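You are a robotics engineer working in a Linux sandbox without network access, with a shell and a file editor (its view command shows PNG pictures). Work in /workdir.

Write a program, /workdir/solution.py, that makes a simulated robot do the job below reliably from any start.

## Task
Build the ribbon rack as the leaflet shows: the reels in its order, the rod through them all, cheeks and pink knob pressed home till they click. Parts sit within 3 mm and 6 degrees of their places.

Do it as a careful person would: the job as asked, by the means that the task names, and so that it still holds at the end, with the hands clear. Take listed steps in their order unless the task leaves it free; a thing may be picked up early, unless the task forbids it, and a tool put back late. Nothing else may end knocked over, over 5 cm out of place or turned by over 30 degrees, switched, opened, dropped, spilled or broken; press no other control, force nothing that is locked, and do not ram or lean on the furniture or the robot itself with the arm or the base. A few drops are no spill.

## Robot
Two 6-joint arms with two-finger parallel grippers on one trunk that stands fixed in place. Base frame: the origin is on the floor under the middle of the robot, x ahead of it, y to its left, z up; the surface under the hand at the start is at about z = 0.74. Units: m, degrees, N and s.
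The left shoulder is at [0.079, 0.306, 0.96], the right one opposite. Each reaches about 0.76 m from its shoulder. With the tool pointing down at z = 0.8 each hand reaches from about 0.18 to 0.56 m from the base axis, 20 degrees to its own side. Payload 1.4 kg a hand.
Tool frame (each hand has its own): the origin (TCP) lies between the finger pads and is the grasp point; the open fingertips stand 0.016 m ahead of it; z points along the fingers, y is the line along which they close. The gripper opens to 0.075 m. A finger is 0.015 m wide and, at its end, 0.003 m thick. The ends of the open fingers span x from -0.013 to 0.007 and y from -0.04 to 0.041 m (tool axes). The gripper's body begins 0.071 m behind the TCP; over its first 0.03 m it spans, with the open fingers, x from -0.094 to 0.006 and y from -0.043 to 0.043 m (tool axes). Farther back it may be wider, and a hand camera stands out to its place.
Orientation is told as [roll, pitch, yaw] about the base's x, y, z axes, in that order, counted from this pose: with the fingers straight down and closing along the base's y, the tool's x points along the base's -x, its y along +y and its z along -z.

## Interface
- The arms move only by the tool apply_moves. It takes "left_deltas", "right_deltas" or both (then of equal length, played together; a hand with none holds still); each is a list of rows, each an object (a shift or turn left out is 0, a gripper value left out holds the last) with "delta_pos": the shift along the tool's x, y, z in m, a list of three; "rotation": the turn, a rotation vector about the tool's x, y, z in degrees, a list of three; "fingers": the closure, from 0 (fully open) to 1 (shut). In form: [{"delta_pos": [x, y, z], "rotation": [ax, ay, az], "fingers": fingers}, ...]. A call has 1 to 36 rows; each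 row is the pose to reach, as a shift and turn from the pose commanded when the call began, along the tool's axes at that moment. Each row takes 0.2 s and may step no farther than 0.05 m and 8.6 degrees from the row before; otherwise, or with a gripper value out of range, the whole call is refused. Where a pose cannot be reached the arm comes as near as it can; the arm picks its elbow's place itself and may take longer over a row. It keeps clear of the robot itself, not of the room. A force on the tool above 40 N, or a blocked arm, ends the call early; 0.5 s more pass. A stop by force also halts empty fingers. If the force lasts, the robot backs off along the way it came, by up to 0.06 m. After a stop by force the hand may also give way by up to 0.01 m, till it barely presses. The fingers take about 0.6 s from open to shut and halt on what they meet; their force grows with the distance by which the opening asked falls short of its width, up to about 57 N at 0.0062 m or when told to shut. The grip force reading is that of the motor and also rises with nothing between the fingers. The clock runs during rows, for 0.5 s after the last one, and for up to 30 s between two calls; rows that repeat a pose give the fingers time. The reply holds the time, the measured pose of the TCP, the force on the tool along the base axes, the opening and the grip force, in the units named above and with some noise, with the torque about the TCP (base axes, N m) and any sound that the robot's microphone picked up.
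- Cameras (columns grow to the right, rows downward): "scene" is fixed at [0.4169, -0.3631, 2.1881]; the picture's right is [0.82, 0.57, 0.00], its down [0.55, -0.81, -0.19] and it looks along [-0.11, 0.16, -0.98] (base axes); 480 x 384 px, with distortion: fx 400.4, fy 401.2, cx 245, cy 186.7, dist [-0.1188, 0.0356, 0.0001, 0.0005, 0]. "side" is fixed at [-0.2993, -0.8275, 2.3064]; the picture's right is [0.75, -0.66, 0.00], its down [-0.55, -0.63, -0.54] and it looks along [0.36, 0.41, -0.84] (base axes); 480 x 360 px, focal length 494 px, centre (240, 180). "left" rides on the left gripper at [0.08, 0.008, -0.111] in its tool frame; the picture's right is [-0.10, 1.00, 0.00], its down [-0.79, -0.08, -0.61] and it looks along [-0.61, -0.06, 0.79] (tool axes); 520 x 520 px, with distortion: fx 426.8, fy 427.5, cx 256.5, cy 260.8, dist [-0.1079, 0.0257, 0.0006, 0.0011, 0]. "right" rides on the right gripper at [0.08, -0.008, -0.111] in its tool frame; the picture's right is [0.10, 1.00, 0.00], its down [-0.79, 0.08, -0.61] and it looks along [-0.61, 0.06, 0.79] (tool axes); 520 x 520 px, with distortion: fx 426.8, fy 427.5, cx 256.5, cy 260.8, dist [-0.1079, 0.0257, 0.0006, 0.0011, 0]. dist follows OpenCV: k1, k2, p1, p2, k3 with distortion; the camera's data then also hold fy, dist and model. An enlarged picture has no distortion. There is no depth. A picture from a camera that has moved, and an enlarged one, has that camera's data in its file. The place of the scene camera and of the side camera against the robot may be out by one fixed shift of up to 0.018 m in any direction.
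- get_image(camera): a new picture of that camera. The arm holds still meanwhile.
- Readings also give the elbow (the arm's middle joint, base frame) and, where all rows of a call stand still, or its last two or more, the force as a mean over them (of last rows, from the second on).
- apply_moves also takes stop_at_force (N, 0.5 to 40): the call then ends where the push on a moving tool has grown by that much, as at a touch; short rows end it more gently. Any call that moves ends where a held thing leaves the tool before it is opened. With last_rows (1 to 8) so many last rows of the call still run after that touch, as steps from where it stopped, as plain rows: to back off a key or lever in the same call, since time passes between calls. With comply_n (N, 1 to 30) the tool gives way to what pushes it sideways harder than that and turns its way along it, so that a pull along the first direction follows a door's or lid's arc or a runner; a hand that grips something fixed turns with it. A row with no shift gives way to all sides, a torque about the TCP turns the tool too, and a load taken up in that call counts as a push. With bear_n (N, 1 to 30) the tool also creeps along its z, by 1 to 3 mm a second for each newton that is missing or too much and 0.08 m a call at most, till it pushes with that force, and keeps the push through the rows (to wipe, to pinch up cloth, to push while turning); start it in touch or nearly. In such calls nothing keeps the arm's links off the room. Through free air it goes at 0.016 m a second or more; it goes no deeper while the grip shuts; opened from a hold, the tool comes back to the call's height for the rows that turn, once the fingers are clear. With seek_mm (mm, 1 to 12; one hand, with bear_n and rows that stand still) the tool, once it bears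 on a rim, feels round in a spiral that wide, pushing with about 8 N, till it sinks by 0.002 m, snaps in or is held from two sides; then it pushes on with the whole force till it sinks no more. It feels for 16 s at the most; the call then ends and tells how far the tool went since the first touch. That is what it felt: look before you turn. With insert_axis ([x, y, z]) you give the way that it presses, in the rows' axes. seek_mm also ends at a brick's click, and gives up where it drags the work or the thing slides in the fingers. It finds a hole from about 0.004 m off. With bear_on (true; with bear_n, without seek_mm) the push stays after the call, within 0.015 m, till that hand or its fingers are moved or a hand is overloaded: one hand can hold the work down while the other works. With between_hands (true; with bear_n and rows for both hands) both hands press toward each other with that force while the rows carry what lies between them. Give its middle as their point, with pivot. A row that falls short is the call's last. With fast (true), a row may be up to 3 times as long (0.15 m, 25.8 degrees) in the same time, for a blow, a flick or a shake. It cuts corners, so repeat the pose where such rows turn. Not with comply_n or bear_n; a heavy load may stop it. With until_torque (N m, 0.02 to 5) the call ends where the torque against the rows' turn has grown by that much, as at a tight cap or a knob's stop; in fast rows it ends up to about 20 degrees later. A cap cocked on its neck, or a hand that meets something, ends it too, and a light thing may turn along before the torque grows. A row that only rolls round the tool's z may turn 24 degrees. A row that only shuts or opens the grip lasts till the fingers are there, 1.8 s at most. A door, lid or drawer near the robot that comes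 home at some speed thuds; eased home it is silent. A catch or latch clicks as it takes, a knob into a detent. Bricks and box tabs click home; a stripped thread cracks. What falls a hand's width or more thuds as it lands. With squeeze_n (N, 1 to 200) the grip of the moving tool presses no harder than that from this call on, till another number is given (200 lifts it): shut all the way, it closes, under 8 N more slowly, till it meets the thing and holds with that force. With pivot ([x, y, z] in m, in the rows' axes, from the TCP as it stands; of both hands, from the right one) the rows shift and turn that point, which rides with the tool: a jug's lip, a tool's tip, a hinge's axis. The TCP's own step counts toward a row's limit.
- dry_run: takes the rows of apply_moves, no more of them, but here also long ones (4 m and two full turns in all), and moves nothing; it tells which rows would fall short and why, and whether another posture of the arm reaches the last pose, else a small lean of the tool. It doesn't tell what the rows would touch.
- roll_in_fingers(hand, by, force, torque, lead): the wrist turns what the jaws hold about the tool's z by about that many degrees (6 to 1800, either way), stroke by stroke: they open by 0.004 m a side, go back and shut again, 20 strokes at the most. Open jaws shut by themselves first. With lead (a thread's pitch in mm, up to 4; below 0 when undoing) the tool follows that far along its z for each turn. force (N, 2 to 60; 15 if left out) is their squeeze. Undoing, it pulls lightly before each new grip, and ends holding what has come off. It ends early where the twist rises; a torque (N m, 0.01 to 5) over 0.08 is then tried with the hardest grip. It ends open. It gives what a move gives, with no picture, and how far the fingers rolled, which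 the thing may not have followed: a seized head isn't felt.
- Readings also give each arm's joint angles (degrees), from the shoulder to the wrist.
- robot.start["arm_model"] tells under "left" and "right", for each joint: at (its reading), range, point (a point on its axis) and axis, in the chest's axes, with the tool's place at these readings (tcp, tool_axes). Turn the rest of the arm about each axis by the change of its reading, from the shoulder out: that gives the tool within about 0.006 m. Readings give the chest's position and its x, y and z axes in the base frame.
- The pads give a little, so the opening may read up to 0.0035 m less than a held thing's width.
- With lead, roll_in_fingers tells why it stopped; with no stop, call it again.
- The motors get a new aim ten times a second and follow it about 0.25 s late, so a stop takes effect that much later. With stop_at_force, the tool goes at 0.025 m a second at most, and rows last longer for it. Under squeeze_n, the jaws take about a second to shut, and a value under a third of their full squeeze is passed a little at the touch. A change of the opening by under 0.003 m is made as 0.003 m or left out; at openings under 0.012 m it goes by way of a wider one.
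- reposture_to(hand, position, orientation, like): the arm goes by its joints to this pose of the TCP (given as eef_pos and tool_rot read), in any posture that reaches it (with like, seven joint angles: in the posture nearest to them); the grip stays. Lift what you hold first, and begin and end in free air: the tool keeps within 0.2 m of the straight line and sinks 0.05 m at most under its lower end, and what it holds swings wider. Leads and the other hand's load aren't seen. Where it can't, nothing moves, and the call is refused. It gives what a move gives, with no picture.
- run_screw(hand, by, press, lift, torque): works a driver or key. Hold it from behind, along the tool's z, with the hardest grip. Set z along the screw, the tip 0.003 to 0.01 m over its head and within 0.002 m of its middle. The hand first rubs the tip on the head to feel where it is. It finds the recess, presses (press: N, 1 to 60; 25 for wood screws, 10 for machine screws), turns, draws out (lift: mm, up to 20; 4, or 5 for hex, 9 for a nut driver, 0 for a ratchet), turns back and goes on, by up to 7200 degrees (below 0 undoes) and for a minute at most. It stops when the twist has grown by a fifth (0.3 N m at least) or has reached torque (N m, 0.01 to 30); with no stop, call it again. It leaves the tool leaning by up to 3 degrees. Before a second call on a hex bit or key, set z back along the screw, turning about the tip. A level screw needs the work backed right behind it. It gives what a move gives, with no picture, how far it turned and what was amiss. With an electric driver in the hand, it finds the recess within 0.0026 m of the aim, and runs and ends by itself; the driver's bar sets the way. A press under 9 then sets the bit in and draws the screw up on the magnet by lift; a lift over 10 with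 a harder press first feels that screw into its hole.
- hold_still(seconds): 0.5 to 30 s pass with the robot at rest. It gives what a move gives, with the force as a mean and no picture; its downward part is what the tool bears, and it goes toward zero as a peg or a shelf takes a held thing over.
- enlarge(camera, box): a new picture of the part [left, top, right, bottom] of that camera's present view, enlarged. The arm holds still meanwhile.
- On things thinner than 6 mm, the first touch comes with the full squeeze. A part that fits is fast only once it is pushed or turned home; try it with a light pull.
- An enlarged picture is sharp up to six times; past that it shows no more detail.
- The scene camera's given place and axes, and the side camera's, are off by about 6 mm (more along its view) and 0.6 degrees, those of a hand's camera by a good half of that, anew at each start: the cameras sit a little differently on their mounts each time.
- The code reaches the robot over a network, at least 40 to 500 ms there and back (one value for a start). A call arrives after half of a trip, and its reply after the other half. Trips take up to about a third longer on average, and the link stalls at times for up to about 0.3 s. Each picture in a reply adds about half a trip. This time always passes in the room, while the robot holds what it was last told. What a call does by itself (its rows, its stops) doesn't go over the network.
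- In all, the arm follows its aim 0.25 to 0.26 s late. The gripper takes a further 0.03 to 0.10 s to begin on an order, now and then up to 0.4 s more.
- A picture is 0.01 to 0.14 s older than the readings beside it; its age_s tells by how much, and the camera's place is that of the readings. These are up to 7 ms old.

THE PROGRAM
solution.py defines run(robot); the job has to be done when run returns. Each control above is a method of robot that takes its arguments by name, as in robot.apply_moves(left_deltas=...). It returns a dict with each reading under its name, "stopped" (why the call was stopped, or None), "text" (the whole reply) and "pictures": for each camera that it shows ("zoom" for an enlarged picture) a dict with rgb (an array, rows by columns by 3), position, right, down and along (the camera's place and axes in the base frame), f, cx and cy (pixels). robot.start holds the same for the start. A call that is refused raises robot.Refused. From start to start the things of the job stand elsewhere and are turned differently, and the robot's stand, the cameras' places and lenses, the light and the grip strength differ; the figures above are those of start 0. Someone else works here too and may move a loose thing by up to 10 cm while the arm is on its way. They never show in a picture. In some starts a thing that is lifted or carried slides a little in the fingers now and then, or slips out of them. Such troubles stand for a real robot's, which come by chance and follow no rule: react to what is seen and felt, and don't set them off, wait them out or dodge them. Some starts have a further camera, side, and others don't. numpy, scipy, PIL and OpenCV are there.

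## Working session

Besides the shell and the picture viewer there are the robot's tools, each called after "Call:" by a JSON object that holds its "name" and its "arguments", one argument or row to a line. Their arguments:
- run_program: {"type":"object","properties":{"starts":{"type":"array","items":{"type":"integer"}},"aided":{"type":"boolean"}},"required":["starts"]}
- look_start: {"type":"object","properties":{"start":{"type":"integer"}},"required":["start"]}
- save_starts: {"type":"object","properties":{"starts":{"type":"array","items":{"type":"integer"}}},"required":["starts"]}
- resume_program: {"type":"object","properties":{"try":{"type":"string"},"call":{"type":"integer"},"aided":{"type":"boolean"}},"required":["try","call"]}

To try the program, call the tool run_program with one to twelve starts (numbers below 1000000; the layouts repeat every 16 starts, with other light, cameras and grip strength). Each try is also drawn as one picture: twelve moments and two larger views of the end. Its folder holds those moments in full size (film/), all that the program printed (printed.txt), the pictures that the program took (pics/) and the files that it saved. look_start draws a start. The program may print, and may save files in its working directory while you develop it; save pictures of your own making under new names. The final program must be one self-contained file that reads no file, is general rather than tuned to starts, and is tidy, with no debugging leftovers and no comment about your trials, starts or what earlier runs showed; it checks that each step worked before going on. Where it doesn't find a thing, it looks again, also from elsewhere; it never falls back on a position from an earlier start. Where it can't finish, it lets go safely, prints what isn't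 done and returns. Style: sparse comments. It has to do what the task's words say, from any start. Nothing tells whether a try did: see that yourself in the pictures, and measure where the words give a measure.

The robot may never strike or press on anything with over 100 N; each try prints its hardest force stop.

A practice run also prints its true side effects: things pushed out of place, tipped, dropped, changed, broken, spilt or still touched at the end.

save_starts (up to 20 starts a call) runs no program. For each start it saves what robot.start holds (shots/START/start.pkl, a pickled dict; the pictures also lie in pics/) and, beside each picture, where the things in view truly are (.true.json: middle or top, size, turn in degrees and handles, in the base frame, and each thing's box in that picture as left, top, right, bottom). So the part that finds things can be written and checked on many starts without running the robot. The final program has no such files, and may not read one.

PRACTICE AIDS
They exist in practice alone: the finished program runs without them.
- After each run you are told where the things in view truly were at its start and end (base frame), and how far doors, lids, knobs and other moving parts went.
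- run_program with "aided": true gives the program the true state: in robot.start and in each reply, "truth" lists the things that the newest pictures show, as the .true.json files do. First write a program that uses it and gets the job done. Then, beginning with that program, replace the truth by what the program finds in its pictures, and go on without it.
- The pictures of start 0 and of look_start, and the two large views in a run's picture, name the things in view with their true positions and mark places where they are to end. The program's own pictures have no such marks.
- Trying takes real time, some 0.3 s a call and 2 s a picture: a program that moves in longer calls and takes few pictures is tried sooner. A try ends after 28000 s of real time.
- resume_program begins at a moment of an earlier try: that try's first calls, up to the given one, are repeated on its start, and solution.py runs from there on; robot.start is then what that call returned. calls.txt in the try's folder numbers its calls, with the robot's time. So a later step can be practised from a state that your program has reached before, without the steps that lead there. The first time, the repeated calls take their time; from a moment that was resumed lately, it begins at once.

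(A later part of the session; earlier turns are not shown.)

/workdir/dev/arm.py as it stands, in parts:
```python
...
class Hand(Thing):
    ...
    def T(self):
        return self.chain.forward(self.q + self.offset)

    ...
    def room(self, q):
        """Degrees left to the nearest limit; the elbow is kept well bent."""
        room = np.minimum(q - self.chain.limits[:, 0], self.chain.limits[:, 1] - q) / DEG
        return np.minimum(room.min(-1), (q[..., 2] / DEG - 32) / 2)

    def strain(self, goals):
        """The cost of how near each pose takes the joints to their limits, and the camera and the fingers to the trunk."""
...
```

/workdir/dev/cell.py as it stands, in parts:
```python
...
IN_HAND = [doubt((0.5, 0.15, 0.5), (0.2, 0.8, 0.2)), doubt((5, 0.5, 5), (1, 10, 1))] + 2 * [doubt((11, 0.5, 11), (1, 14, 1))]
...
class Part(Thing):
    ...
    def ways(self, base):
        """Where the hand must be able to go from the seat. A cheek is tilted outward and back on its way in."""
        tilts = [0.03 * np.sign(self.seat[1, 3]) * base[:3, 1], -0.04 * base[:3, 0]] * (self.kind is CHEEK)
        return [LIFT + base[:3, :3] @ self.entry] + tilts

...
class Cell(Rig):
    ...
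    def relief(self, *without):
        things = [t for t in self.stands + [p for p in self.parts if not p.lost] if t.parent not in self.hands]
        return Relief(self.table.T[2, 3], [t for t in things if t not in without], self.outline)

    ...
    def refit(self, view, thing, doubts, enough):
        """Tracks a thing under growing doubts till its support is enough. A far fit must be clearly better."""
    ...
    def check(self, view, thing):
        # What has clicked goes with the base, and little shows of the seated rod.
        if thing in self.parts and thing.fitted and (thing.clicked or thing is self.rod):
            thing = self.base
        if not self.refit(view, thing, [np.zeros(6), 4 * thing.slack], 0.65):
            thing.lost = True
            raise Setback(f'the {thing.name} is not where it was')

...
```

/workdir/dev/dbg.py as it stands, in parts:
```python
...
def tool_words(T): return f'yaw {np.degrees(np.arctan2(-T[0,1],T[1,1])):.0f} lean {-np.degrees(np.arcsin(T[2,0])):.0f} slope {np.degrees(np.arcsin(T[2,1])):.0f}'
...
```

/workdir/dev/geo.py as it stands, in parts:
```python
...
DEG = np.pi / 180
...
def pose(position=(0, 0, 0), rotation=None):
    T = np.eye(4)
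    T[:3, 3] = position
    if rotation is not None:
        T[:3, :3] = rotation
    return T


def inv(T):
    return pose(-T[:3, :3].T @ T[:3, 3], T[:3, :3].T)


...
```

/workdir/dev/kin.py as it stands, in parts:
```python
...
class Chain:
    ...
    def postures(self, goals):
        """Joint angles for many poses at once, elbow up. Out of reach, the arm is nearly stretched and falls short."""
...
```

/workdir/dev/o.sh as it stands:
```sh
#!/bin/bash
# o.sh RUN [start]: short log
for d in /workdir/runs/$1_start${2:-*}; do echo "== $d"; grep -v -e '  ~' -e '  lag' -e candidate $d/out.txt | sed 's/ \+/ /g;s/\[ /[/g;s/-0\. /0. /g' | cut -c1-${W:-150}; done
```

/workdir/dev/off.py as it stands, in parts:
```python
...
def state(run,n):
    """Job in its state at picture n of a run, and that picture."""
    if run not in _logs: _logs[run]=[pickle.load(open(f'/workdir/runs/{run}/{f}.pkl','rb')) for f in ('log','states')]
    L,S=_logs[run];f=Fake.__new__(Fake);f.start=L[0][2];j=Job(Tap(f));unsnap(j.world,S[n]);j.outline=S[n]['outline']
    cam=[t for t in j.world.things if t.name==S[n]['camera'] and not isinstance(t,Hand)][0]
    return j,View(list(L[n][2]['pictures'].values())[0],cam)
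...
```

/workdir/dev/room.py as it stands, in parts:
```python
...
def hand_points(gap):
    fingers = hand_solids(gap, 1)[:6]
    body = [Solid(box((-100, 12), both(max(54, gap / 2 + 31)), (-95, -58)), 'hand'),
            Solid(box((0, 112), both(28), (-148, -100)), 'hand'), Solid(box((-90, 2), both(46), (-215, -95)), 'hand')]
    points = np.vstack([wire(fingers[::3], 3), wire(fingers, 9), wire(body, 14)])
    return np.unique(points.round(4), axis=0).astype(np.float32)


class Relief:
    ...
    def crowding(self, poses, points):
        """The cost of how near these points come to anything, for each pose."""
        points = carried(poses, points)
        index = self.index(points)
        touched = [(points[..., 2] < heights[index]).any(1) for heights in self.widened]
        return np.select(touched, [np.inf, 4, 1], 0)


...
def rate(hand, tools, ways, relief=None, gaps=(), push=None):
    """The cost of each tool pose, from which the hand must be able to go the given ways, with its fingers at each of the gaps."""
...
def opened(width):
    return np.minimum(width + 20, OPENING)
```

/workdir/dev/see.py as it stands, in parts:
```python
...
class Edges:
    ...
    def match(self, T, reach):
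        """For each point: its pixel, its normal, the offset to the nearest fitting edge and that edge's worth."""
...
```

Call:
{"name": "run_program", "arguments": {
  "starts": [1,2,3,8,13,35,36,39,40,41,43,53]
}}

```text
start 1: the program ran to its end; ended at 819 s after 330 calls; force stops 0; side effects: none; picture: runs/031_start1/film.png
truly, at the start (base frame, m): ribbon rack base middle [0.439, 0.073, 0.759], turned -110.0 degrees; red ribbon reel middle [0.49, -0.326, 0.775], turned -1.0 degrees; yellow ribbon reel middle [0.371, -0.289, 0.775], turned -1.0 degrees; green ribbon reel middle [0.493, -0.176, 0.775], turned 0.0 degrees; blue ribbon reel middle [0.372, -0.209, 0.775], turned -1.0 degrees; purple ribbon reel middle [0.491, -0.251, 0.775], turned -1.0 degrees; rack rod middle [0.319, 0.402, 0.774], turned -10.0 degrees; rack cheek middle [0.476, 0.42, 0.782], turned -100.0 degrees; rack cheek middle [0.458, 0.322, 0.782], turned -100.0 degrees; end knob middle [0.386, 0.325, 0.764], turned -10.0 degrees; ribbon rack frame parts board middle [0.408, 0.382, 0.756], turned -100.0 degrees; ribbon rack reel parts board middle [0.431, -0.25, 0.754], turned -91.0 degrees
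truly, at the end (base frame, m): ribbon rack base middle [0.345, 0.022, 0.759], turned -77.0 degrees; red ribbon reel middle [0.33, 0.088, 0.787], turned 13.0 degrees; yellow ribbon reel middle [0.337, 0.056, 0.787], turned 13.0 degrees; green ribbon reel middle [0.345, 0.022, 0.787], turned 13.0 degrees; blue ribbon reel middle [0.352, -0.011, 0.787], turned 13.0 degrees; purple ribbon reel middle [0.36, -0.043, 0.787], turned 14.0 degrees; rack rod middle [0.344, 0.025, 0.79], turned 13.0 degrees; rack cheek middle [0.325, 0.109, 0.78], turned -78.0 degrees; rack cheek middle [0.364, -0.064, 0.78], turned -77.0 degrees; end knob middle [0.368, -0.081, 0.79], turned 13.0 degrees; ribbon rack frame parts board middle [0.408, 0.382, 0.756], turned -100.0 degrees; ribbon rack reel parts board middle [0.433, -0.25, 0.754], turned -91.0 degrees; doll quilt middle [0.641, -0.482, 0.759], its own corners [[0.617, -0.525, 0.741], [0.552, -0.471, 0.741], [0.772, -0.483, 0.741], [0.724, -0.597, 0.741]], 26% lying open
The rack is built.

start 2: the program ran to its end; ended at 758 s after 332 calls; force stops 0; side effects: none; picture: runs/031_start2/film.png
truly, at the start (base frame, m): ribbon rack base middle [0.564, 0.04, 0.759], turned -94.0 degrees; red ribbon reel middle [0.569, -0.336, 0.775], turned 1.0 degrees; yellow ribbon reel middle [0.449, -0.303, 0.775], turned 1.0 degrees; green ribbon reel middle [0.568, -0.186, 0.775], turned 1.0 degrees; blue ribbon reel middle [0.448, -0.223, 0.775], turned 1.0 degrees; purple ribbon reel middle [0.568, -0.261, 0.775], turned 1.0 degrees; rack rod middle [0.422, 0.354, 0.774], turned 6.0 degrees; rack cheek middle [0.568, 0.416, 0.782], turned -84.0 degrees; rack cheek middle [0.578, 0.317, 0.782], turned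 -84.0 degrees; end knob middle [0.508, 0.299, 0.764], turned 6.0 degrees; ribbon rack reel parts board middle [0.508, -0.262, 0.754], turned -89.0 degrees
truly, at the end (base frame, m): ribbon rack base middle [0.415, 0.025, 0.759], turned -83.0 degrees; red ribbon reel middle [0.406, 0.092, 0.787], turned -172.0 degrees; yellow ribbon reel middle [0.41, 0.059, 0.787], turned 7.0 degrees; green ribbon reel middle [0.415, 0.025, 0.787], turned -173.0 degrees; blue ribbon reel middle [0.419, -0.008, 0.787], turned -173.0 degrees; purple ribbon reel middle [0.424, -0.042, 0.787], turned -173.0 degrees; rack rod middle [0.415, 0.028, 0.79], turned -173.0 degrees; rack cheek middle [0.403, 0.114, 0.78], turned -83.0 degrees; rack cheek middle [0.426, -0.063, 0.78], turned -82.0 degrees; end knob middle [0.429, -0.08, 0.79], turned -173.0 degrees; ribbon rack frame parts board middle [0.513, 0.36, 0.756], turned -84.0 degrees; ribbon rack reel parts board middle [0.51, -0.262, 0.754], turned -89.0 degrees
The rack is built.

start 3: the program ran to its end; ended at 739 s after 341 calls; force stops 0; side effects: none; picture: runs/031_start3/film.png
truly, at the start (base frame, m): ribbon rack base middle [0.509, 0.02, 0.759], turned -112.0 degrees; red ribbon reel middle [0.533, -0.371, 0.775], turned -3.0 degrees; yellow ribbon reel middle [0.415, -0.328, 0.775], turned -3.0 degrees; green ribbon reel middle [0.542, -0.221, 0.775], turned -3.0 degrees; blue ribbon reel middle [0.42, -0.248, 0.775], turned -3.0 degrees; purple ribbon reel middle [0.537, -0.296, 0.775], turned -3.0 degrees; rack rod middle [0.388, 0.337, 0.774], turned 7.0 degrees; rack cheek middle [0.532, 0.402, 0.782], turned -83.0 degrees; rack cheek middle [0.544, 0.302, 0.782], turned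 -83.0 degrees; end knob middle [0.474, 0.284, 0.764], turned 7.0 degrees; ribbon rack frame parts board middle [0.479, 0.345, 0.756], turned -83.0 degrees; ribbon rack reel parts board middle [0.477, -0.292, 0.754], turned -93.0 degrees
truly, at the end (base frame, m): ribbon rack base middle [0.388, -0.007, 0.759], turned -88.0 degrees; red ribbon reel middle [0.385, 0.061, 0.787], turned -178.0 degrees; yellow ribbon reel middle [0.387, 0.027, 0.787], turned -178.0 degrees; green ribbon reel middle [0.388, -0.007, 0.787], turned -178.0 degrees; blue ribbon reel middle [0.389, -0.041, 0.787], turned -178.0 degrees; purple ribbon reel middle [0.39, -0.075, 0.787], turned -178.0 degrees; rack rod middle [0.387, -0.004, 0.79], turned 2.0 degrees; rack cheek middle [0.384, 0.082, 0.78], turned -89.0 degrees; rack cheek middle [0.391, -0.096, 0.78], turned -88.0 degrees; end knob middle [0.391, -0.113, 0.79], turned -178.0 degrees; ribbon rack reel parts board middle [0.478, -0.292, 0.754], turned -94.0 degrees; ribbon rack frame parts board middle [0.478, 0.344, 0.756], turned -83.0 degrees
Setback: the rod cannot be set in its place in this grip
The rack is built.

start 8: the program ran to its end; ended at 702 s after 333 calls; force stops 0; side effects: none; picture: runs/031_start8/film.png
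truly, at the start (base frame, m): ribbon rack base middle [0.484, -0.051, 0.759], turned -92.0 degrees; red ribbon reel middle [0.517, -0.417, 0.775], turned -7.0 degrees; yellow ribbon reel middle [0.403, -0.367, 0.775], turned -7.0 degrees; green ribbon reel middle [0.536, -0.269, 0.775], turned -6.0 degrees; blue ribbon reel middle [0.413, -0.288, 0.775], turned -7.0 degrees; purple ribbon reel middle [0.527, -0.343, 0.775], turned -7.0 degrees; rack rod middle [0.401, 0.249, 0.774], turned 6.0 degrees; rack cheek middle [0.546, 0.31, 0.782], turned -84.0 degrees; rack cheek middle [0.556, 0.211, 0.782], turned -84.0 degrees; end knob middle [0.486, 0.194, 0.764], turned 6.0 degrees; ribbon rack frame parts board middle [0.491, 0.254, 0.756], turned -84.0 degrees; ribbon rack reel parts board middle [0.467, -0.335, 0.754], turned -97.0 degrees
truly, at the end (base frame, m): ribbon rack base middle [0.38, -0.027, 0.759], turned -89.0 degrees; red ribbon reel middle [0.379, 0.042, 0.787], turned 1.0 degrees; yellow ribbon reel middle [0.38, 0.008, 0.787], turned 1.0 degrees; green ribbon reel middle [0.38, -0.026, 0.787], turned 1.0 degrees; blue ribbon reel middle [0.38, -0.06, 0.787], turned 1.0 degrees; purple ribbon reel middle [0.381, -0.094, 0.787], turned -1.0 degrees; rack rod middle [0.38, -0.024, 0.79], turned 1.0 degrees; rack cheek middle [0.379, 0.062, 0.78], turned -90.0 degrees; rack cheek middle [0.381, -0.116, 0.78], turned -89.0 degrees; end knob middle [0.381, -0.133, 0.79], turned -179.0 degrees; ribbon rack reel parts board middle [0.468, -0.336, 0.754], turned -97.0 degrees; ribbon rack frame parts board middle [0.491, 0.255, 0.756], turned -84.0 degrees
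The rack is built.

start 13: the program ran to its end; ended at 732 s after 330 calls; force stops 0; side effects: none; picture: runs/031_start13/film.png
truly, at the start (base frame, m): ribbon rack base middle [0.418, 0.056, 0.759], turned -87.0 degrees; red ribbon reel middle [0.429, -0.339, 0.775], turned -2.0 degrees; yellow ribbon reel middle [0.31, -0.3, 0.775], turned -2.0 degrees; green ribbon reel middle [0.435, -0.189, 0.775], turned -1.0 degrees; blue ribbon reel middle [0.313, -0.22, 0.775], turned -2.0 degrees; purple ribbon reel middle [0.432, -0.264, 0.775], turned -2.0 degrees; rack rod middle [0.283, 0.368, 0.774], turned 13.0 degrees; rack cheek middle [0.42, 0.447, 0.782], turned -77.0 degrees; rack cheek middle [0.442, 0.349, 0.782], turned -77.0 degrees; end knob middle [0.374, 0.323, 0.764], turned 13.0 degrees; ribbon rack frame parts board middle [0.373, 0.385, 0.756], turned -77.0 degrees; ribbon rack reel parts board middle [0.372, -0.262, 0.754], turned -92.0 degrees; leaflet middle [0.714, 0.03, 0.873], turned -106.0 degrees
truly, at the end (base frame, m): ribbon rack base middle [0.355, -0.002, 0.759], turned -88.0 degrees; red ribbon reel middle [0.353, 0.065, 0.787], turned 2.0 degrees; yellow ribbon reel middle [0.354, 0.032, 0.787], turned -178.0 degrees; green ribbon reel middle [0.355, -0.002, 0.787], turned -178.0 degrees; blue ribbon reel middle [0.357, -0.037, 0.787], turned 2.0 degrees; purple ribbon reel middle [0.358, -0.071, 0.787], turned 2.0 degrees; rack rod middle [0.355, 0.0, 0.79], turned 2.0 degrees; rack cheek middle [0.352, 0.086, 0.78], turned -89.0 degrees; rack cheek middle [0.359, -0.091, 0.78], turned -88.0 degrees; end knob middle [0.36, -0.109, 0.79], turned -178.0 degrees; ribbon rack frame parts board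 middle [0.373, 0.385, 0.756], turned -77.0 degrees; ribbon rack reel parts board middle [0.372, -0.262, 0.754], turned -92.0 degrees; doll quilt middle [0.591, -0.482, 0.759], its own corners [[0.567, -0.525, 0.741], [0.502, -0.471, 0.741], [0.722, -0.483, 0.741], [0.674, -0.597, 0.741]], 26% lying open
The rack is built.

start 35: the program ran to its end; ended at 730 s after 324 calls; force stops 0; side effects: none; picture: runs/031_start35/film.png
truly, at the start (base frame, m): ribbon rack base middle [0.509, 0.02, 0.759], turned -112.0 degrees; red ribbon reel middle [0.533, -0.371, 0.775], turned -3.0 degrees; yellow ribbon reel middle [0.415, -0.328, 0.775], turned -3.0 degrees; green ribbon reel middle [0.542, -0.221, 0.775], turned -3.0 degrees; blue ribbon reel middle [0.42, -0.248, 0.775], turned -3.0 degrees; purple ribbon reel middle [0.537, -0.296, 0.775], turned -3.0 degrees; rack rod middle [0.388, 0.337, 0.774], turned 7.0 degrees; rack cheek middle [0.532, 0.402, 0.782], turned -83.0 degrees; rack cheek middle [0.544, 0.302, 0.782], turned -83.0 degrees; end knob middle [0.474, 0.284, 0.764], turned 7.0 degrees; ribbon rack reel parts board middle [0.477, -0.292, 0.754], turned -93.0 degrees; ribbon rack frame parts board middle [0.479, 0.345, 0.756], turned -83.0 degrees
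truly, at the end (base frame, m): ribbon rack base middle [0.389, -0.004, 0.759], turned -89.0 degrees; red ribbon reel middle [0.387, 0.064, 0.787], turned 1.0 degrees; yellow ribbon reel middle [0.388, 0.03, 0.787], turned -179.0 degrees; green ribbon reel middle [0.389, -0.003, 0.787], turned -179.0 degrees; blue ribbon reel middle [0.389, -0.037, 0.787], turned -179.0 degrees; purple ribbon reel middle [0.39, -0.071, 0.787], turned -179.0 degrees; rack rod middle [0.388, -0.001, 0.79], turned 1.0 degrees; rack cheek middle [0.387, 0.085, 0.78], turned -90.0 degrees; rack cheek middle [0.39, -0.093, 0.78], turned -89.0 degrees; end knob middle [0.391, -0.11, 0.79], turned -179.0 degrees; ribbon rack reel parts board middle [0.479, -0.292, 0.754], turned -94.0 degrees; ribbon rack frame parts board middle [0.478, 0.346, 0.756], turned -83.0 degrees
Setback: the right cheek cannot be set in its place in this grip
The rack is built.

start 36: the program ran to its end; ended at 654 s after 273 calls; force stops 0; side effects: none; picture: runs/031_start36/film.png
truly, at the start (base frame, m): ribbon rack base middle [0.385, 0.003, 0.759], turned -94.0 degrees; red ribbon reel middle [0.413, -0.391, 0.775], turned 2.0 degrees; yellow ribbon reel middle [0.292, -0.359, 0.775], turned 2.0 degrees; green ribbon reel middle [0.408, -0.241, 0.775], turned 2.0 degrees; blue ribbon reel middle [0.289, -0.279, 0.775], turned 2.0 degrees; purple ribbon reel middle [0.411, -0.316, 0.775], turned 2.0 degrees; rack rod middle [0.297, 0.33, 0.774], turned 17.0 degrees; rack cheek middle [0.428, 0.42, 0.782], turned -73.0 degrees; rack cheek middle [0.457, 0.324, 0.782], turned -73.0 degrees; end knob middle [0.391, 0.293, 0.764], turned 17.0 degrees; ribbon rack reel parts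 board middle [0.351, -0.318, 0.754], turned -88.0 degrees; ribbon rack frame parts board middle [0.385, 0.354, 0.756], turned -73.0 degrees
truly, at the end (base frame, m): ribbon rack base middle [0.383, 0.003, 0.759], turned -94.0 degrees; red ribbon reel middle [0.387, 0.07, 0.787], turned 176.0 degrees; yellow ribbon reel middle [0.385, 0.037, 0.787], turned 177.0 degrees; green ribbon reel middle [0.383, 0.003, 0.787], turned 176.0 degrees; blue ribbon reel middle [0.381, -0.031, 0.787], turned 175.0 degrees; purple ribbon reel middle [0.378, -0.066, 0.787], turned 174.0 degrees; rack rod middle [0.383, 0.006, 0.79], turned -4.0 degrees; rack cheek middle [0.389, 0.092, 0.78], turned -95.0 degrees; rack cheek middle [0.377, -0.086, 0.78], turned -94.0 degrees; end knob middle [0.376, -0.103, 0.79], turned -4.0 degrees; ribbon rack reel parts board middle [0.35, -0.318, 0.754], turned -88.0 degrees; ribbon rack frame parts board middle [0.385, 0.354, 0.756], turned -73.0 degrees; doll quilt middle [0.591, -0.532, 0.759], its own corners [[0.567, -0.575, 0.741], [0.502, -0.521, 0.741], [0.722, -0.533, 0.741], [0.674, -0.647, 0.741]], 26% lying open
The rack is built.

start 39: the program ran to its end; ended at 918 s after 365 calls; force stops 0; side effects: none; picture: runs/031_start39/film.png
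truly, at the start (base frame, m): ribbon rack base middle [0.518, -0.138, 0.759], turned -84.0 degrees; red ribbon reel middle [0.512, -0.533, 0.775], turned 1.0 degrees; yellow ribbon reel middle [0.392, -0.499, 0.775], turned 1.0 degrees; green ribbon reel middle [0.511, -0.383, 0.775], turned 1.0 degrees; blue ribbon reel middle [0.391, -0.419, 0.775], turned 1.0 degrees; purple ribbon reel middle [0.511, -0.458, 0.775], turned 1.0 degrees; rack rod middle [0.364, 0.163, 0.774], turned 5.0 degrees; rack cheek middle [0.51, 0.223, 0.782], turned -85.0 degrees; rack cheek middle [0.519, 0.123, 0.782], turned -85.0 degrees; end knob middle [0.449, 0.107, 0.764], turned 5.0 degrees; ribbon rack reel parts board middle [0.451, -0.458, 0.754], turned -89.0 degrees; ribbon rack frame parts board middle [0.455, 0.168, 0.756], turned -85.0 degrees
truly, at the end (base frame, m): ribbon rack base middle [0.428, -0.116, 0.759], turned -80.0 degrees; red ribbon reel middle [0.417, -0.05, 0.787], turned 10.0 degrees; yellow ribbon reel middle [0.422, -0.083, 0.787], turned 10.0 degrees; green ribbon reel middle [0.428, -0.117, 0.787], turned 10.0 degrees; blue ribbon reel middle [0.434, -0.15, 0.787], turned 10.0 degrees; purple ribbon reel middle [0.44, -0.184, 0.787], turned 9.0 degrees; rack rod middle [0.428, -0.114, 0.79], turned 10.0 degrees; rack cheek middle [0.413, -0.029, 0.78], turned -80.0 degrees; rack cheek middle [0.443, -0.204, 0.78], turned -79.0 degrees; end knob middle [0.446, -0.221, 0.79], turned -170.0 degrees; ribbon rack reel parts board middle [0.452, -0.459, 0.754], turned -89.0 degrees
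Setback: the knob is not where it was
The rack is built.

start 40: the program ran to its end; ended at 736 s after 356 calls; force stops 0; side effects: none; picture: runs/031_start40/film.png
truly, at the start (base frame, m): ribbon rack base middle [0.484, -0.051, 0.759], turned -92.0 degrees; red ribbon reel middle [0.517, -0.417, 0.775], turned -7.0 degrees; yellow ribbon reel middle [0.403, -0.367, 0.775], turned -7.0 degrees; green ribbon reel middle [0.536, -0.269, 0.775], turned -6.0 degrees; blue ribbon reel middle [0.413, -0.288, 0.775], turned -7.0 degrees; purple ribbon reel middle [0.527, -0.343, 0.775], turned -7.0 degrees; rack rod middle [0.401, 0.249, 0.774], turned 6.0 degrees; rack cheek middle [0.546, 0.31, 0.782], turned -84.0 degrees; rack cheek middle [0.556, 0.211, 0.782], turned -84.0 degrees; end knob middle [0.486, 0.194, 0.764], turned 6.0 degrees; ribbon rack reel parts board middle [0.467, -0.335, 0.754], turned -97.0 degrees; ribbon rack frame parts board middle [0.491, 0.254, 0.756], turned -84.0 degrees
truly, at the end (base frame, m): ribbon rack base middle [0.435, -0.034, 0.759], turned -92.0 degrees; red ribbon reel middle [0.438, 0.034, 0.787], turned -2.0 degrees; yellow ribbon reel middle [0.437, 0.0, 0.787], turned -2.0 degrees; green ribbon reel middle [0.435, -0.034, 0.787], turned -2.0 degrees; blue ribbon reel middle [0.434, -0.068, 0.787], turned -2.0 degrees; purple ribbon reel middle [0.432, -0.102, 0.787], turned 178.0 degrees; rack rod middle [0.435, -0.031, 0.79], turned -2.0 degrees; rack cheek middle [0.439, 0.055, 0.78], turned -93.0 degrees; rack cheek middle [0.432, -0.123, 0.78], turned -92.0 degrees; end knob middle [0.431, -0.14, 0.79], turned -2.0 degrees; ribbon rack reel parts board middle [0.468, -0.335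, 0.754], turned -97.0 degrees; ribbon rack frame parts board middle [0.491, 0.255, 0.756], turned -84.0 degrees
The rack is built.

start 41: the program ran to its end; ended at 832 s after 322 calls; force stops 0; side effects: none; picture: runs/031_start41/film.png
truly, at the start (base frame, m): ribbon rack base middle [0.421, -0.127, 0.759], turned -102.0 degrees; red ribbon reel middle [0.477, -0.507, 0.775], turned 5.0 degrees; yellow ribbon reel middle [0.355, -0.481, 0.775], turned 5.0 degrees; green ribbon reel middle [0.466, -0.357, 0.775], turned 5.0 degrees; blue ribbon reel middle [0.349, -0.402, 0.775], turned 5.0 degrees; purple ribbon reel middle [0.471, -0.432, 0.775], turned 5.0 degrees; rack rod middle [0.35, 0.182, 0.774], turned -2.0 degrees; rack cheek middle [0.502, 0.222, 0.782], turned -92.0 degrees; rack cheek middle [0.499, 0.123, 0.782], turned -92.0 degrees; end knob middle [0.426, 0.115, 0.764], turned -2.0 degrees; ribbon rack frame parts board middle [0.441, 0.175, 0.756], turned -92.0 degrees; ribbon rack reel parts board middle [0.412, -0.437, 0.754], turned -86.0 degrees
truly, at the end (base frame, m): ribbon rack base middle [0.419, -0.13, 0.759], turned -79.0 degrees; red ribbon reel middle [0.407, -0.062, 0.787], turned 11.0 degrees; yellow ribbon reel middle [0.413, -0.096, 0.787], turned 11.0 degrees; green ribbon reel middle [0.419, -0.129, 0.787], turned 11.0 degrees; blue ribbon reel middle [0.426, -0.163, 0.787], turned 11.0 degrees; purple ribbon reel middle [0.432, -0.196, 0.787], turned 11.0 degrees; rack rod middle [0.419, -0.127, 0.79], turned 11.0 degrees; rack cheek middle [0.403, -0.043, 0.78], turned -80.0 degrees; rack cheek middle [0.436, -0.217, 0.78], turned -79.0 degrees; end knob middle [0.439, -0.234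, 0.79], turned 11.0 degrees; ribbon rack reel parts board middle [0.413, -0.437, 0.754], turned -86.0 degrees
The rack is built.

start 43: the program ran to its end; ended at 716 s after 302 calls; force stops 0; side effects: none; picture: runs/031_start43/film.png
truly, at the start (base frame, m): ribbon rack base middle [0.514, 0.024, 0.759], turned -88.0 degrees; red ribbon reel middle [0.515, -0.368, 0.775], turned -6.0 degrees; yellow ribbon reel middle [0.399, -0.321, 0.775], turned -6.0 degrees; green ribbon reel middle [0.53, -0.218, 0.775], turned -5.0 degrees; blue ribbon reel middle [0.407, -0.241, 0.775], turned -5.0 degrees; purple ribbon reel middle [0.523, -0.293, 0.775], turned -6.0 degrees; rack rod middle [0.392, 0.306, 0.774], turned 18.0 degrees; rack cheek middle [0.522, 0.396, 0.782], turned -72.0 degrees; rack cheek middle [0.552, 0.301, 0.782], turned -72.0 degrees; end knob middle [0.487, 0.269, 0.764], turned 18.0 degrees; ribbon rack reel parts board middle [0.463, -0.287, 0.754], turned -96.0 degrees; ribbon rack frame parts board middle [0.48, 0.33, 0.756], turned -72.0 degrees
truly, at the end (base frame, m): ribbon rack base middle [0.396, 0.026, 0.759], turned -85.0 degrees; red ribbon reel middle [0.39, 0.094, 0.787], turned 5.0 degrees; yellow ribbon reel middle [0.393, 0.06, 0.787], turned 5.0 degrees; green ribbon reel middle [0.396, 0.027, 0.787], turned 5.0 degrees; blue ribbon reel middle [0.399, -0.008, 0.787], turned 5.0 degrees; purple ribbon reel middle [0.402, -0.042, 0.787], turned 5.0 degrees; rack rod middle [0.396, 0.029, 0.79], turned 5.0 degrees; rack cheek middle [0.388, 0.115, 0.78], turned -86.0 degrees; rack cheek middle [0.404, -0.063, 0.78], turned -85.0 degrees; end knob middle [0.405, -0.08, 0.79], turned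 5.0 degrees; ribbon rack frame parts board middle [0.48, 0.33, 0.756], turned -72.0 degrees; ribbon rack reel parts board middle [0.465, -0.287, 0.754], turned -96.0 degrees
The rack is built.

start 53: the program ran to its end; ended at 772 s after 297 calls; force stops 0; side effects: none; picture: runs/031_start53/film.png
truly, at the start (base frame, m): ribbon rack base middle [0.47, -0.057, 0.759], turned -91.0 degrees; red ribbon reel middle [0.451, -0.435, 0.775], turned -8.0 degrees; yellow ribbon reel middle [0.337, -0.383, 0.775], turned -8.0 degrees; green ribbon reel middle [0.472, -0.286, 0.775], turned -7.0 degrees; blue ribbon reel middle [0.348, -0.304, 0.775], turned -8.0 degrees; purple ribbon reel middle [0.462, -0.36, 0.775], turned -8.0 degrees; rack rod middle [0.342, 0.27, 0.774], turned 11.0 degrees; rack cheek middle [0.482, 0.344, 0.782], turned -79.0 degrees; rack cheek middle [0.501, 0.246, 0.782], turned -79.0 degrees; end knob middle [0.432, 0.223, 0.764], turned 11.0 degrees; ribbon rack reel parts board middle [0.402, -0.352, 0.754], turned -98.0 degrees; ribbon rack frame parts board middle [0.432, 0.284, 0.756], turned -79.0 degrees
truly, at the end (base frame, m): ribbon rack base middle [0.356, -0.015, 0.759], turned -80.0 degrees; red ribbon reel middle [0.344, 0.053, 0.787], turned 10.0 degrees; yellow ribbon reel middle [0.35, 0.019, 0.787], turned 10.0 degrees; green ribbon reel middle [0.356, -0.015, 0.787], turned 10.0 degrees; blue ribbon reel middle [0.362, -0.048, 0.787], turned 10.0 degrees; purple ribbon reel middle [0.368, -0.081, 0.787], turned 11.0 degrees; rack rod middle [0.355, -0.012, 0.79], turned 10.0 degrees; rack cheek middle [0.34, 0.073, 0.78], turned -80.0 degrees; rack cheek middle [0.372, -0.103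, 0.78], turned -79.0 degrees; end knob middle [0.375, -0.12, 0.79], turned 10.0 degrees; ribbon rack reel parts board middle [0.402, -0.352, 0.754], turned -98.0 degrees; ribbon rack frame parts board middle [0.432, 0.284, 0.756], turned -79.0 degrees; doll quilt middle [0.641, -0.582, 0.759], its own corners [[0.617, -0.625, 0.741], [0.552, -0.571, 0.741], [0.772, -0.583, 0.741], [0.724, -0.697, 0.741]], 26% lying open
The rack is built.
```

```bash
cd /workdir/dev; mkdir -p old/v031; cp geo.py shapes.py see.py kin.py world.py find.py arm.py room.py cell.py job.py dbg.py old/v031
cat > sum.py <<'E'
import re,sys,glob
for d in sorted(glob.glob(f'/workdir/runs/{sys.argv[1]}_start*'),key=lambda d:int(d.split('start')[-1])):
    out=[];clicks=0
    for l in open(d+'/out.txt'):
        m=re.match(r'\[(\d+)\] +(\S+) ?(.*)',l)
        if not m: continue
        n,k,r=m.groups()
        clicks+=len(re.findall('snap|click',r))-len(re.findall('pop',r)) if k=='!' else 0
        if k=='route': out.append([r.split()[0][:3]+('' if 'True' in r else '*'),0,0,[]])
        if not out: continue
        if k in('hover','aim'): out[-1][1]+=1
        if k=='fed': out[-1][2]+=1
        if k=='press': out[-1][3]=[r.split()[0]]
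        if k=='SETBACK': out[-1][0]+='!'
        if k=='regrip': out[-1][0]+='r'
    print(d.split('start')[-1],f'clicks {clicks}:',' '.join(a+(f":{b}/{c}" if (b,c) not in((1,1),(0,0)) else '')+(f"@{d[0]}" if d else '') for a,b,c,d in out))
E
python3 sum.py 031; W=140 ./o.sh 031 39 | sed -n '/route knob/,$p' | grep -v -e ' fed ' -e ' aim ' | head -40
```

```text
1 clicks 3: rig@20 lef@20 red yel gre blu pur rod* rod:2/11 kno* knorr:2/2@20
2 clicks 3: rig@20 lef@20 red yel gre blu pur rod* rod:2/8 kno* knor:5/2@17
3 clicks 3: rig@17 lef@20 red yel gre blu pur rod! rod:2/9 kno* knorr:5/2@20
8 clicks 3: rig@17 lef@20 red yel gre blu pur rod:5/9 kno* knorr:4/2@20
13 clicks 3: rig@17 lef@20 red yel gre blu pur kno* rod* rod:2/12 knorr:1/2@20
35 clicks 3: rig! rig@20 lef@20 red yel gre blu pur rod:2/9 kno* knorr:2/2@20
36 clicks 3: rig@17 lef@20 red yel gre blu pur kno* rod:1/9 knor:3/2@17
39 clicks 3: rig* rig@20 lef@20 red yel gre blu pur rod:2/11 kno* kno! kno* knorr:2/2@20
40 clicks 3: rig@14 lef:2/2@17 red yel gre blu pur kno* rod:8/12 kno* knor:2/2@17
41 clicks 3: rig* rig@20 lef@17 red yel gre blu pur kno* rod:3/9 knorr:3/3@20
43 clicks 3: rig@20 lef@20 red yel gre blu pur rod:1/11 kno* knor:2/2@17
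53 clicks 3: rig@20 lef@20 red yel gre blu pur rod:1/9 kno* knorr:2/2@20
[264] route knob inf 13.0 left yaw 4 lean 20 slope 0 24 False
[270] reach [2.4 1. 0.3 -0.4 0.4 0. ]
[271] grasped knob 23.5 [1.9 1.3 0. -0.2 0.2 -0.1]
[272] lay knob 9.2 [428. 163.9 757.8] [1.7 9.9 0. ] yaw -10 lean 20 slope 0
[280] laid knob [-2. 0.4 0. 0. 0. -0.1]
[280] route knob 5.4 5.4 right yaw 80 lean 35 slope 0 24 True
[283] SETBACK the knob is not where it was
[294] close 83 [350. 134. 758.2] [-6.4 -7.6 0.7]
[294] found table [350.7 133.9 757.3] [-6.7 -7.4 0.2]
[294] station 155 16.1 0.0 -> 16.1 0.0 0.0 [418.9 -122.3] 9 [418.9 -122.3] 9
[294] route knob inf 16.1 left yaw -42 lean 19 slope -1 24 False
[299] reach [0.2 0.1 -0.1 -0.2 0. 0.1]
[300] grasped knob 23.5 [0. 1.2 -1.1 -0.1 -0.2 -0.2]
[301] lay knob 12.5 [311.2 -81.4 749.5] [-0.9 10. 0. ] yaw -175 lean -15 slope 0
[310] laid knob [2. 0.8 3.4 -0.1 0. 0.1]
[310] route knob 4.2 4.2 right yaw 95 lean 30 slope 0 24 True
[314] ends -7.1 10.168863
[317] reach [0.8 -0.2 -0.1 0.5 0.1 -0.4]
[318] grasped knob 22.4 [-0.2 -1.5 -0.5 0.8 0. -0.5]
[321] regrip rod 3.6 yaw -81 lean 41 slope -20
[326] reach [0.1 -1.5 0.5 0.2 0.3 0. ]
[327] grasped rod 22.4 [-0.4 1.1 -2. -0.1 0. 0. ]
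[342] left [0.2 -0.8 -0.7 1.1 0. 0. ]
[342] regrip knob 1.1 yaw 99 lean 36 slope -0
[344] ends -7.4 10.024003
[347] reach [-0.6 0. 0.3 -0.1 0. -0.5]
[348] grasped knob 22.1 [-1.4 -0.4 -1. 0.1 0. -0.5]
[349] press 8 48.9 31.3 [2. -2.7 1.1] [-0.9 4.6 -0.3]
[350] press 11 63.2 45.6 [2.5 -3.1 0.5] [-0.8 2.8 -0.7]
[351] press 14 77.8 57.4 [2.5 -3.5 0.2] [-0.6 3.9 -0.5]
[352] press 17 91.8 69.2 [2.5 -4.1 0.5] [-0.9 4.8 -0.5]
[353] ! ['heard: snap']
[353] press 20 105.3 80.0 [2.7 -5.3 0.6] [-0.7 6.8 0.1]
[361] left [0.1 0.7 -0.5 0.9 0. -0.1]
[364] inspect 10.0 10.0 8.4 9.7 9.0 9.1 9.8 7.8 9.0
```

```bash
cd /workdir/dev; W=140 ./o.sh 031 3 | grep -B7 -A4 SETBACK; W=140 ./o.sh 031 35 | grep -B7 -A3 SETBACK
```

```text
[175] led [-3.3 2.7 -1.4 0.5 0.4 0.1]
[176] fed [-0.2 -0.7 0.9 0.6 0.3 -0.2]
[180] left [0.2 0.3 0.3 0.6 0. -0.1]
[182] inspect 4.1 7.9 9.6 9.1 7.5 7.6 9.1
[182] route rod 3.6 3.6 left yaw -85 lean 25 slope -10 24 True
[188] reach [-1.1 -2.1 1.1 0.2 -0.1 0. ]
[189] grasped rod 22.7 [-2.1 -0.3 0.1 -0.1 -0.1 0.4]
[192] SETBACK the rod cannot be set in its place in this grip
[202] lay rod 16.0 [369.7 146. 750.1] [-9.9 -1.5 0.3] yaw 7 lean 22 slope 0
[210] laid rod [0.8 0.5 -0.1 0. 0. -0.1]
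[210] route rod 4.7 4.7 left yaw 8 lean 28 slope 0 24 True
[215] reach [2.6 1. 0.9 -0.3 0.2 0. ]
[9] handle left 4.2 yaw -22 lean 25 slope 0
[14] reach [-0.3 -1.7 0.2 0.5 0.1 0.2]
[15] grasped base 2.7 [-2. -0.9 -1.3 0.1 -0.2 0.2]
[20] drawn [5.9 1.7 -0.2 0. 0. 0. ]
[20] route right cheek 5.3 5.3 left yaw 7 lean 25 slope 0 9.8 True
[25] reach [0.1 0.3 0. 0.1 -0.1 0. ]
[26] grasped right cheek 9.5 [-1.1 0.1 -1.4 0.1 -0.2 0. ]
[29] SETBACK the right cheek cannot be set in its place in this grip
[39] lay right cheek 8.5 [462.8 425.6 791.4] [-1.5 9.9 0. ] yaw 8 lean 24 slope 0
[47] laid right cheek [0. -0.3 0. 0. 0. -0.1]
[47] route right cheek 5.4 5.4 left yaw 8 lean 25 slope 0 9.8 True
```

```bash
cd /workdir/dev; cat > t30.py <<'E'
from off import *
for run,n in (('031_start3',192),('031_start35',29),('030_start32',30)):
    j,v=state(run,n);j.check(v,j.base)
    hand=[h for h in j.hands if h.held][0];part=hand.held;j.refit(v,part,IN_HAND,.85)
    place=j.base.T@part.seat;ways=part.ways(j.base.T)
    turns=np.array([flip@t for flip,_ in part.kind.flips for t in part.kind.spins]);tools=place@turns@inv(part.local)
    k=np.argsort(rate(hand,tools,[]))[0];T=tools[k]
    print(run,tool_words(T),T[:3,3]*1000,hand.offset/DEG,j.base.T[:3,3]*1000)
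    for w in [0*Z]+ways:
        G=pose(w)@T;q=hand.chain.postures(G)-hand.offset
        print('  ',w*1000,hand.strain(G[None]),q/DEG,hand.room(q),(G@hand.mount)[:3,3]*1000)
    print('  crowd',j.relief().crowding(T[None],hand_points(float(opened(round(hand.gap))))))
print(hand.chain.limits.T/DEG)
E
OMP_NUM_THREADS=1 NOOV=1 python3 t30.py | grep -v '~'
```

```text
031_start3 yaw -92 lean 24 slope 0 [399.3  91.1 795.5] [ 1.8  0.2 -1.  -4.4 -1.3 -0.1] [397.6 -19.  738.4]
   [0. 0. 0.] [0.] [ 26.5  32.7 106.5  34.8  70.3 -61.7] 37.255842963515384 [411.  209.8 864.6]
   [  3.4 228.   70. ] [0.] [  -9.3   21.5  105.4   62.2   68.  -100.4] 17.59642154482059 [414.4 437.7 934.6]
  crowd [inf]
031_start35 yaw -0 lean 24 slope 0 [411.6 -95.6 799.6] [-0.1  0.2 -0.7 -3.5 -0.9  0.5] [411.3  -6.6 740.2]
   [0. 0. 0.] [0.4] [ 50.9  58.7  58.3  51.3 109.7  47.6] 13.165191111451726 [292.3 -87.9 868.2]
   [ 0.  0. 70.] [1.7] [ 50.9  56.2  47.1  65.1 109.7  47.6] 7.52888315061201 [292.3 -87.9 938.2]
   [  0.2 -30.    0. ] [inf] [ 52.9  67.9  40.3  60.8 110.2  49.6] 4.1726686948587215 [ 292.6 -117.9  868.2]
   [-40.   -0.3  -0. ] [0.] [ 54.6  52.5  70.   47.1 110.6  51.3] 18.99990080814368 [252.3 -88.2 868.2]
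  crowd [0.]
030_start32 yaw -30 lean 21 slope -0 [ 344.4 -156.4  799.5] [-0.6  0.5  0.1 -0.  -0.3  1.4] [386.6 -77.9 739.9]
   [0. 0. 0.] [0.8] [ 59.6  60.2  54.1  46.6 100.2  26.4] 11.04448313522462 [248.7 -92.1 874.7]
   [ 0.  0. 70.] [inf] [ 59.6  58.3  41.7  60.9 100.2  26.4] 4.834871101862291 [248.7 -92.1 944.7]
   [-14.8 -26.1  -0. ] [2.6] [ 62.4  66.2  42.3  52.9 101.1  29.1] 5.140758215435131 [ 233.9 -118.2  874.7]
   [-34.8  19.8  -0. ] [0.9] [ 61.9  50.8  71.9  38.6 100.9  28.6] 19.94699760090679 [213.9 -72.3 874.7]
  crowd [0.]
[[-148.  -88.    2.  -88.    2. -118.]
 [ 173.  118.  175.   88.  178.  118.]]
```

```bash
cd /workdir/dev; for s in 1 8 13 40 43; do echo "-- $s"; W=130 ./o.sh 031 $s | sed -n '/route rod.*True/,/route knob\|regrip/p' | grep -e ' fed ' -e ' aim ' -e SETBACK | sed 's/ hand.*//'; done
```

```text
-- 1
[210] aim [0.8 -0.1 -1.1] [1.4 -0.1 -0.1 0.2 -0.1 -0.2]
[213] fed 196.0 [-2.4 208. -0.9 0.4 0.3 0.7] base [0.9 -4.6 -0.2]
[217] aim [0.4 0.3 -0.9] [0.1 0.3 0. 0.2 0.3 0.1]
[220] fed 196.0 [-0.2 197.2 0. -0.2 0.5 0.5] base [0. 0.3 0. ]
[223] fed 178.0 [1.1 177.9 2. 0.1 0.2 -0.1] base [0.1 -0.2 0. ]
[226] fed 144.0 [0.3 144.7 3.8 0.5 -0.1 0.1] base [0.1 -0.1 0. ]
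[229] fed 110.0 [0.6 110.1 3.1 0.7 -0.2 0.1] base [-0.1 0.2 0. ]
[232] fed 76.0 [0.6 76.1 1.7 0.4 -0.2 0. ] base [-0.2 -0.6 -0.1]
[235] fed 42.0 [-0.2 58.9 -1.6 0.3 -0.2 0.7] base [1.6 1.6 0.5]
[241] fed 42.0 [-0.5 62. -1.5 -1. 0. 0.9] base [1.3 -0.5 0.4]
[247] fed 42.0 [-1.2 54.2 1. 0.5 0. 1.3] base [-1. -1.4 -0.4]
[250] fed 9.0 [0.2 21.3 0.2 1.2 -0.2 0.3] base [0.1 0. -0.1]
[253] fed -1.0 [0.3 4.7 0.3 0.9 0.1 0.3] base [0.1 -0.6 -0.1]
-- 8
[211] aim [1.5 2. -0.8] [1.6 2. 0.4 0.3 0. 0. ]
[215] aim [0.7 1.6 -2.2] [-0.1 1.6 -1.2 0.3 0.1 0.2]
[219] aim [1.9 -0.3 -0.6] [1.6 -0.3 0.5 0.3 -0.3 0.1]
[223] aim [2.4 2.1 1.6] [1.4 2.1 2.3 0.2 -0.2 0.2]
[227] aim [1.8 1. 1.6] [0.3 1. 1. -0.2 0.1 0.4]
[230] fed 196.0 [-0.7 195.3 -1.5 -0.6 0.3 0.4] base [0.1 -0.1 -0.1]
[233] fed 178.0 [-0.3 178.6 2.1 0.3 0.6 0.3] base [-0.2 -0.1 0. ]
[236] fed 144.0 [0.6 144.6 2.4 0.5 0.5 -0.1] base [-0.3 0.2 0.1]
[239] fed 110.0 [0.4 112.2 2.8 0.6 0.4 0.1] base [0.3 -0.5 -0.2]
[242] fed 76.0 [0. 77.5 2. 0.5 0.1 0.3] base [0. 0.2 -0.1]
[245] fed 42.0 [-0.2 44.3 1.5 0.6 -0.1 0.4] base [0. 0. 0.]
[248] fed 9.0 [0. 21.8 0.3 0.1 -0.3 0.4] base [0.1 -0.2 0. ]
[251] fed -1.0 [-0.2 12. 0. 0.2 0.1 0.4] base [0.2 -0.7 0.2]
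[254] fed -1.0 [0.2 2.9 0.1 0.2 0.1 0.2] base [0.5 0. 0.1]
-- 13
[224] aim [-1. 4.2 -1.2] [-0.7 4.2 0.6 0.5 -0.3 -0.1]
[228] aim [0.6 1.5 -0.4] [0.7 1.5 0.4 0.2 -0.4 0. ]
[231] fed 196.0 [-1.2 196.9 -1.5 -0.5 -0.3 0.4] base [0.2 -0.3 -0.1]
[234] fed 178.0 [-0.3 178.1 0.2 0. 0.3 0.1] base [-0.2 0.4 0.1]
[237] fed 144.0 [-1.5 146.8 2. 0.4 0.4 0.5] base [0.3 -0.6 -0.1]
[240] fed 110.0 [-0.7 115.3 3.2 0.6 0.5 0.4] base [-0.5 -0.2 0.1]
[243] fed 76.0 [-0.9 86.5 0.6 0. 0.3 0.6] base [0.3 0.2 0.1]
[246] fed 42.0 [-1. 75. -1.1 1.6 0.1 0.8] base [1.3 -7.2 0.4]
[252] fed 42.0 [-1.2 70.1 -2.1 1.6 0.4 1. ] base [1.3 -3. 0.3]
[258] fed 42.0 [-2.6 57.9 1.2 0.6 -0.2 1.9] base [-0.6 -0.5 -0.4]
[264] fed 42.0 [0.9 49.3 1.1 0.3 0.3 -0.5] base [-0.7 0. -0.2]
[267] fed 9.0 [-0.5 25. 0.3 0.7 -0.1 0.5] base [0.6 0.7 0.1]
[273] fed 9.0 [-0.3 20.7 0. 0.8 0.2 0.1] base [-0.1 -0.2 0. ]
[276] fed -1.0 [-0.2 3.7 0.3 0.5 0. 0.3] base [0.1 0.2 0. ]
-- 40
[224] aim [2.6 1.5 1.7] [1.4 1.5 2.2 0.1 -0.6 0.3]
[228] aim [0.5 1.9 -0.3] [-0.4 1.9 0. 0.1 0.1 0.2]
[231] fed 196.0 [-2.8 208.4 -1.9 0. 0.5 0.8] base [0.5 -0.6 -0.1]
[235] aim [0.9 2.5 -8.9] [1.3 2.5 1.8 2.8 -0.6 -0.1]
[239] aim [-0.2 3.1 -1.5] [-1.3 3.1 -1.2 0.1 0.2 0.3]
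[242] fed 196.0 [-2.6 209.1 -1.9 0.4 0.6 0.7] base [-0.2 -0.2 0. ]
[246] aim [-1.1 3.8 -1.4] [-0.3 3.8 -0.3 0.3 0.2 -0.2]
[250] aim [1.5 3.7 -2.4] [0.8 3.7 -1.7 0.2 -0.2 0.2]
[254] aim [2.6 1.9 -0.8] [1.4 1.9 -0.1 0.2 -0.1 0.3]
[258] aim [0.6 4.6 0.8] [-0.7 4.6 1.1 0.1 0.2 0.4]
[261] fed 196.0 [0.6 199.2 0.3 -0.2 0.4 0.1] base [-0.2 0.1 0. ]
[264] fed 178.0 [0.2 180. 0.6 -0.3 0.1 0.2] base [0.1 0. 0. ]
[267] fed 144.0 [-0.7 146.6 1.8 0.1 0.4 0.3] base [-0.3 0. 0. ]
[270] fed 110.0 [-0.2 113. 2.4 0.4 0.3 0.1] base [0. -0.1 0.1]
[273] fed 76.0 [-1.1 79.1 1.4 0. 0.2 0.5] base [0.3 -0.3 0. ]
[276] fed 42.0 [0.2 50.1 0.9 -0.4 -0.1 0.1] base [-0.1 -0.4 0.1]
[279] fed 9.0 [0. 23.5 1.6 0.9 0.1 0.4] base [-0.2 0. -0.1]
[285] fed 9.0 [0.4 23.6 2. 0.1 0.3 0.4] base [-0.1 -0.6 0.1]
[291] fed 9.0 [-0.1 16.7 3.2 -0.8 0. 0.7] base [0. -0.2 0. ]
[294] fed -1.0 [0.2 4.7 1.1 -0.3 0.5 0.7] base [0.1 0.2 0. ]
-- 43
[193] aim [0.1 -1.3 -0.7] [1. -1.3 0.4 0.3 -0.1 -0.2]
[196] fed 196.0 [-1.1 196.7 -2.4 -0.8 0.3 0.5] base [0. 0.3 0. ]
[199] fed 178.0 [0.4 177.6 0.8 0. 0.1 0.1] base [-0.1 -0.1 0. ]
[202] fed 144.0 [-0.3 143.2 2.1 0.4 0. 0.3] base [0.1 0.1 0. ]
[205] fed 110.0 [0.4 111.1 2.7 0.5 0.1 0.2] base [-0.5 0. 0. ]
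[208] fed 76.0 [0.5 75.6 1.8 0.8 -0.2 -0.1] base [-0.1 0.2 0.1]
[211] fed 42.0 [0.1 43.7 0.7 0.2 -0.1 0.2] base [0. -0.3 -0.1]
[214] fed 9.0 [0. 24.6 0.4 0.5 0.1 0.8] base [0.1 -0.9 0. ]
[220] fed 9.0 [-0.2 24.4 0.5 0.3 0.1 0.8] base [0.3 -0.4 -0.1]
[226] fed 9.0 [-1. 30. 0.4 0.5 0.4 1.7] base [0.9 -0.4 0.5]
[232] fed 9.0 [-0.4 15.3 0.7 0. 0.6 0.1] base [0. 0.4 -0.3]
[235] fed -1.0 [0. 2.3 0.4 0.3 0.3 0.1] base [0. -0.2 -0.1]
```

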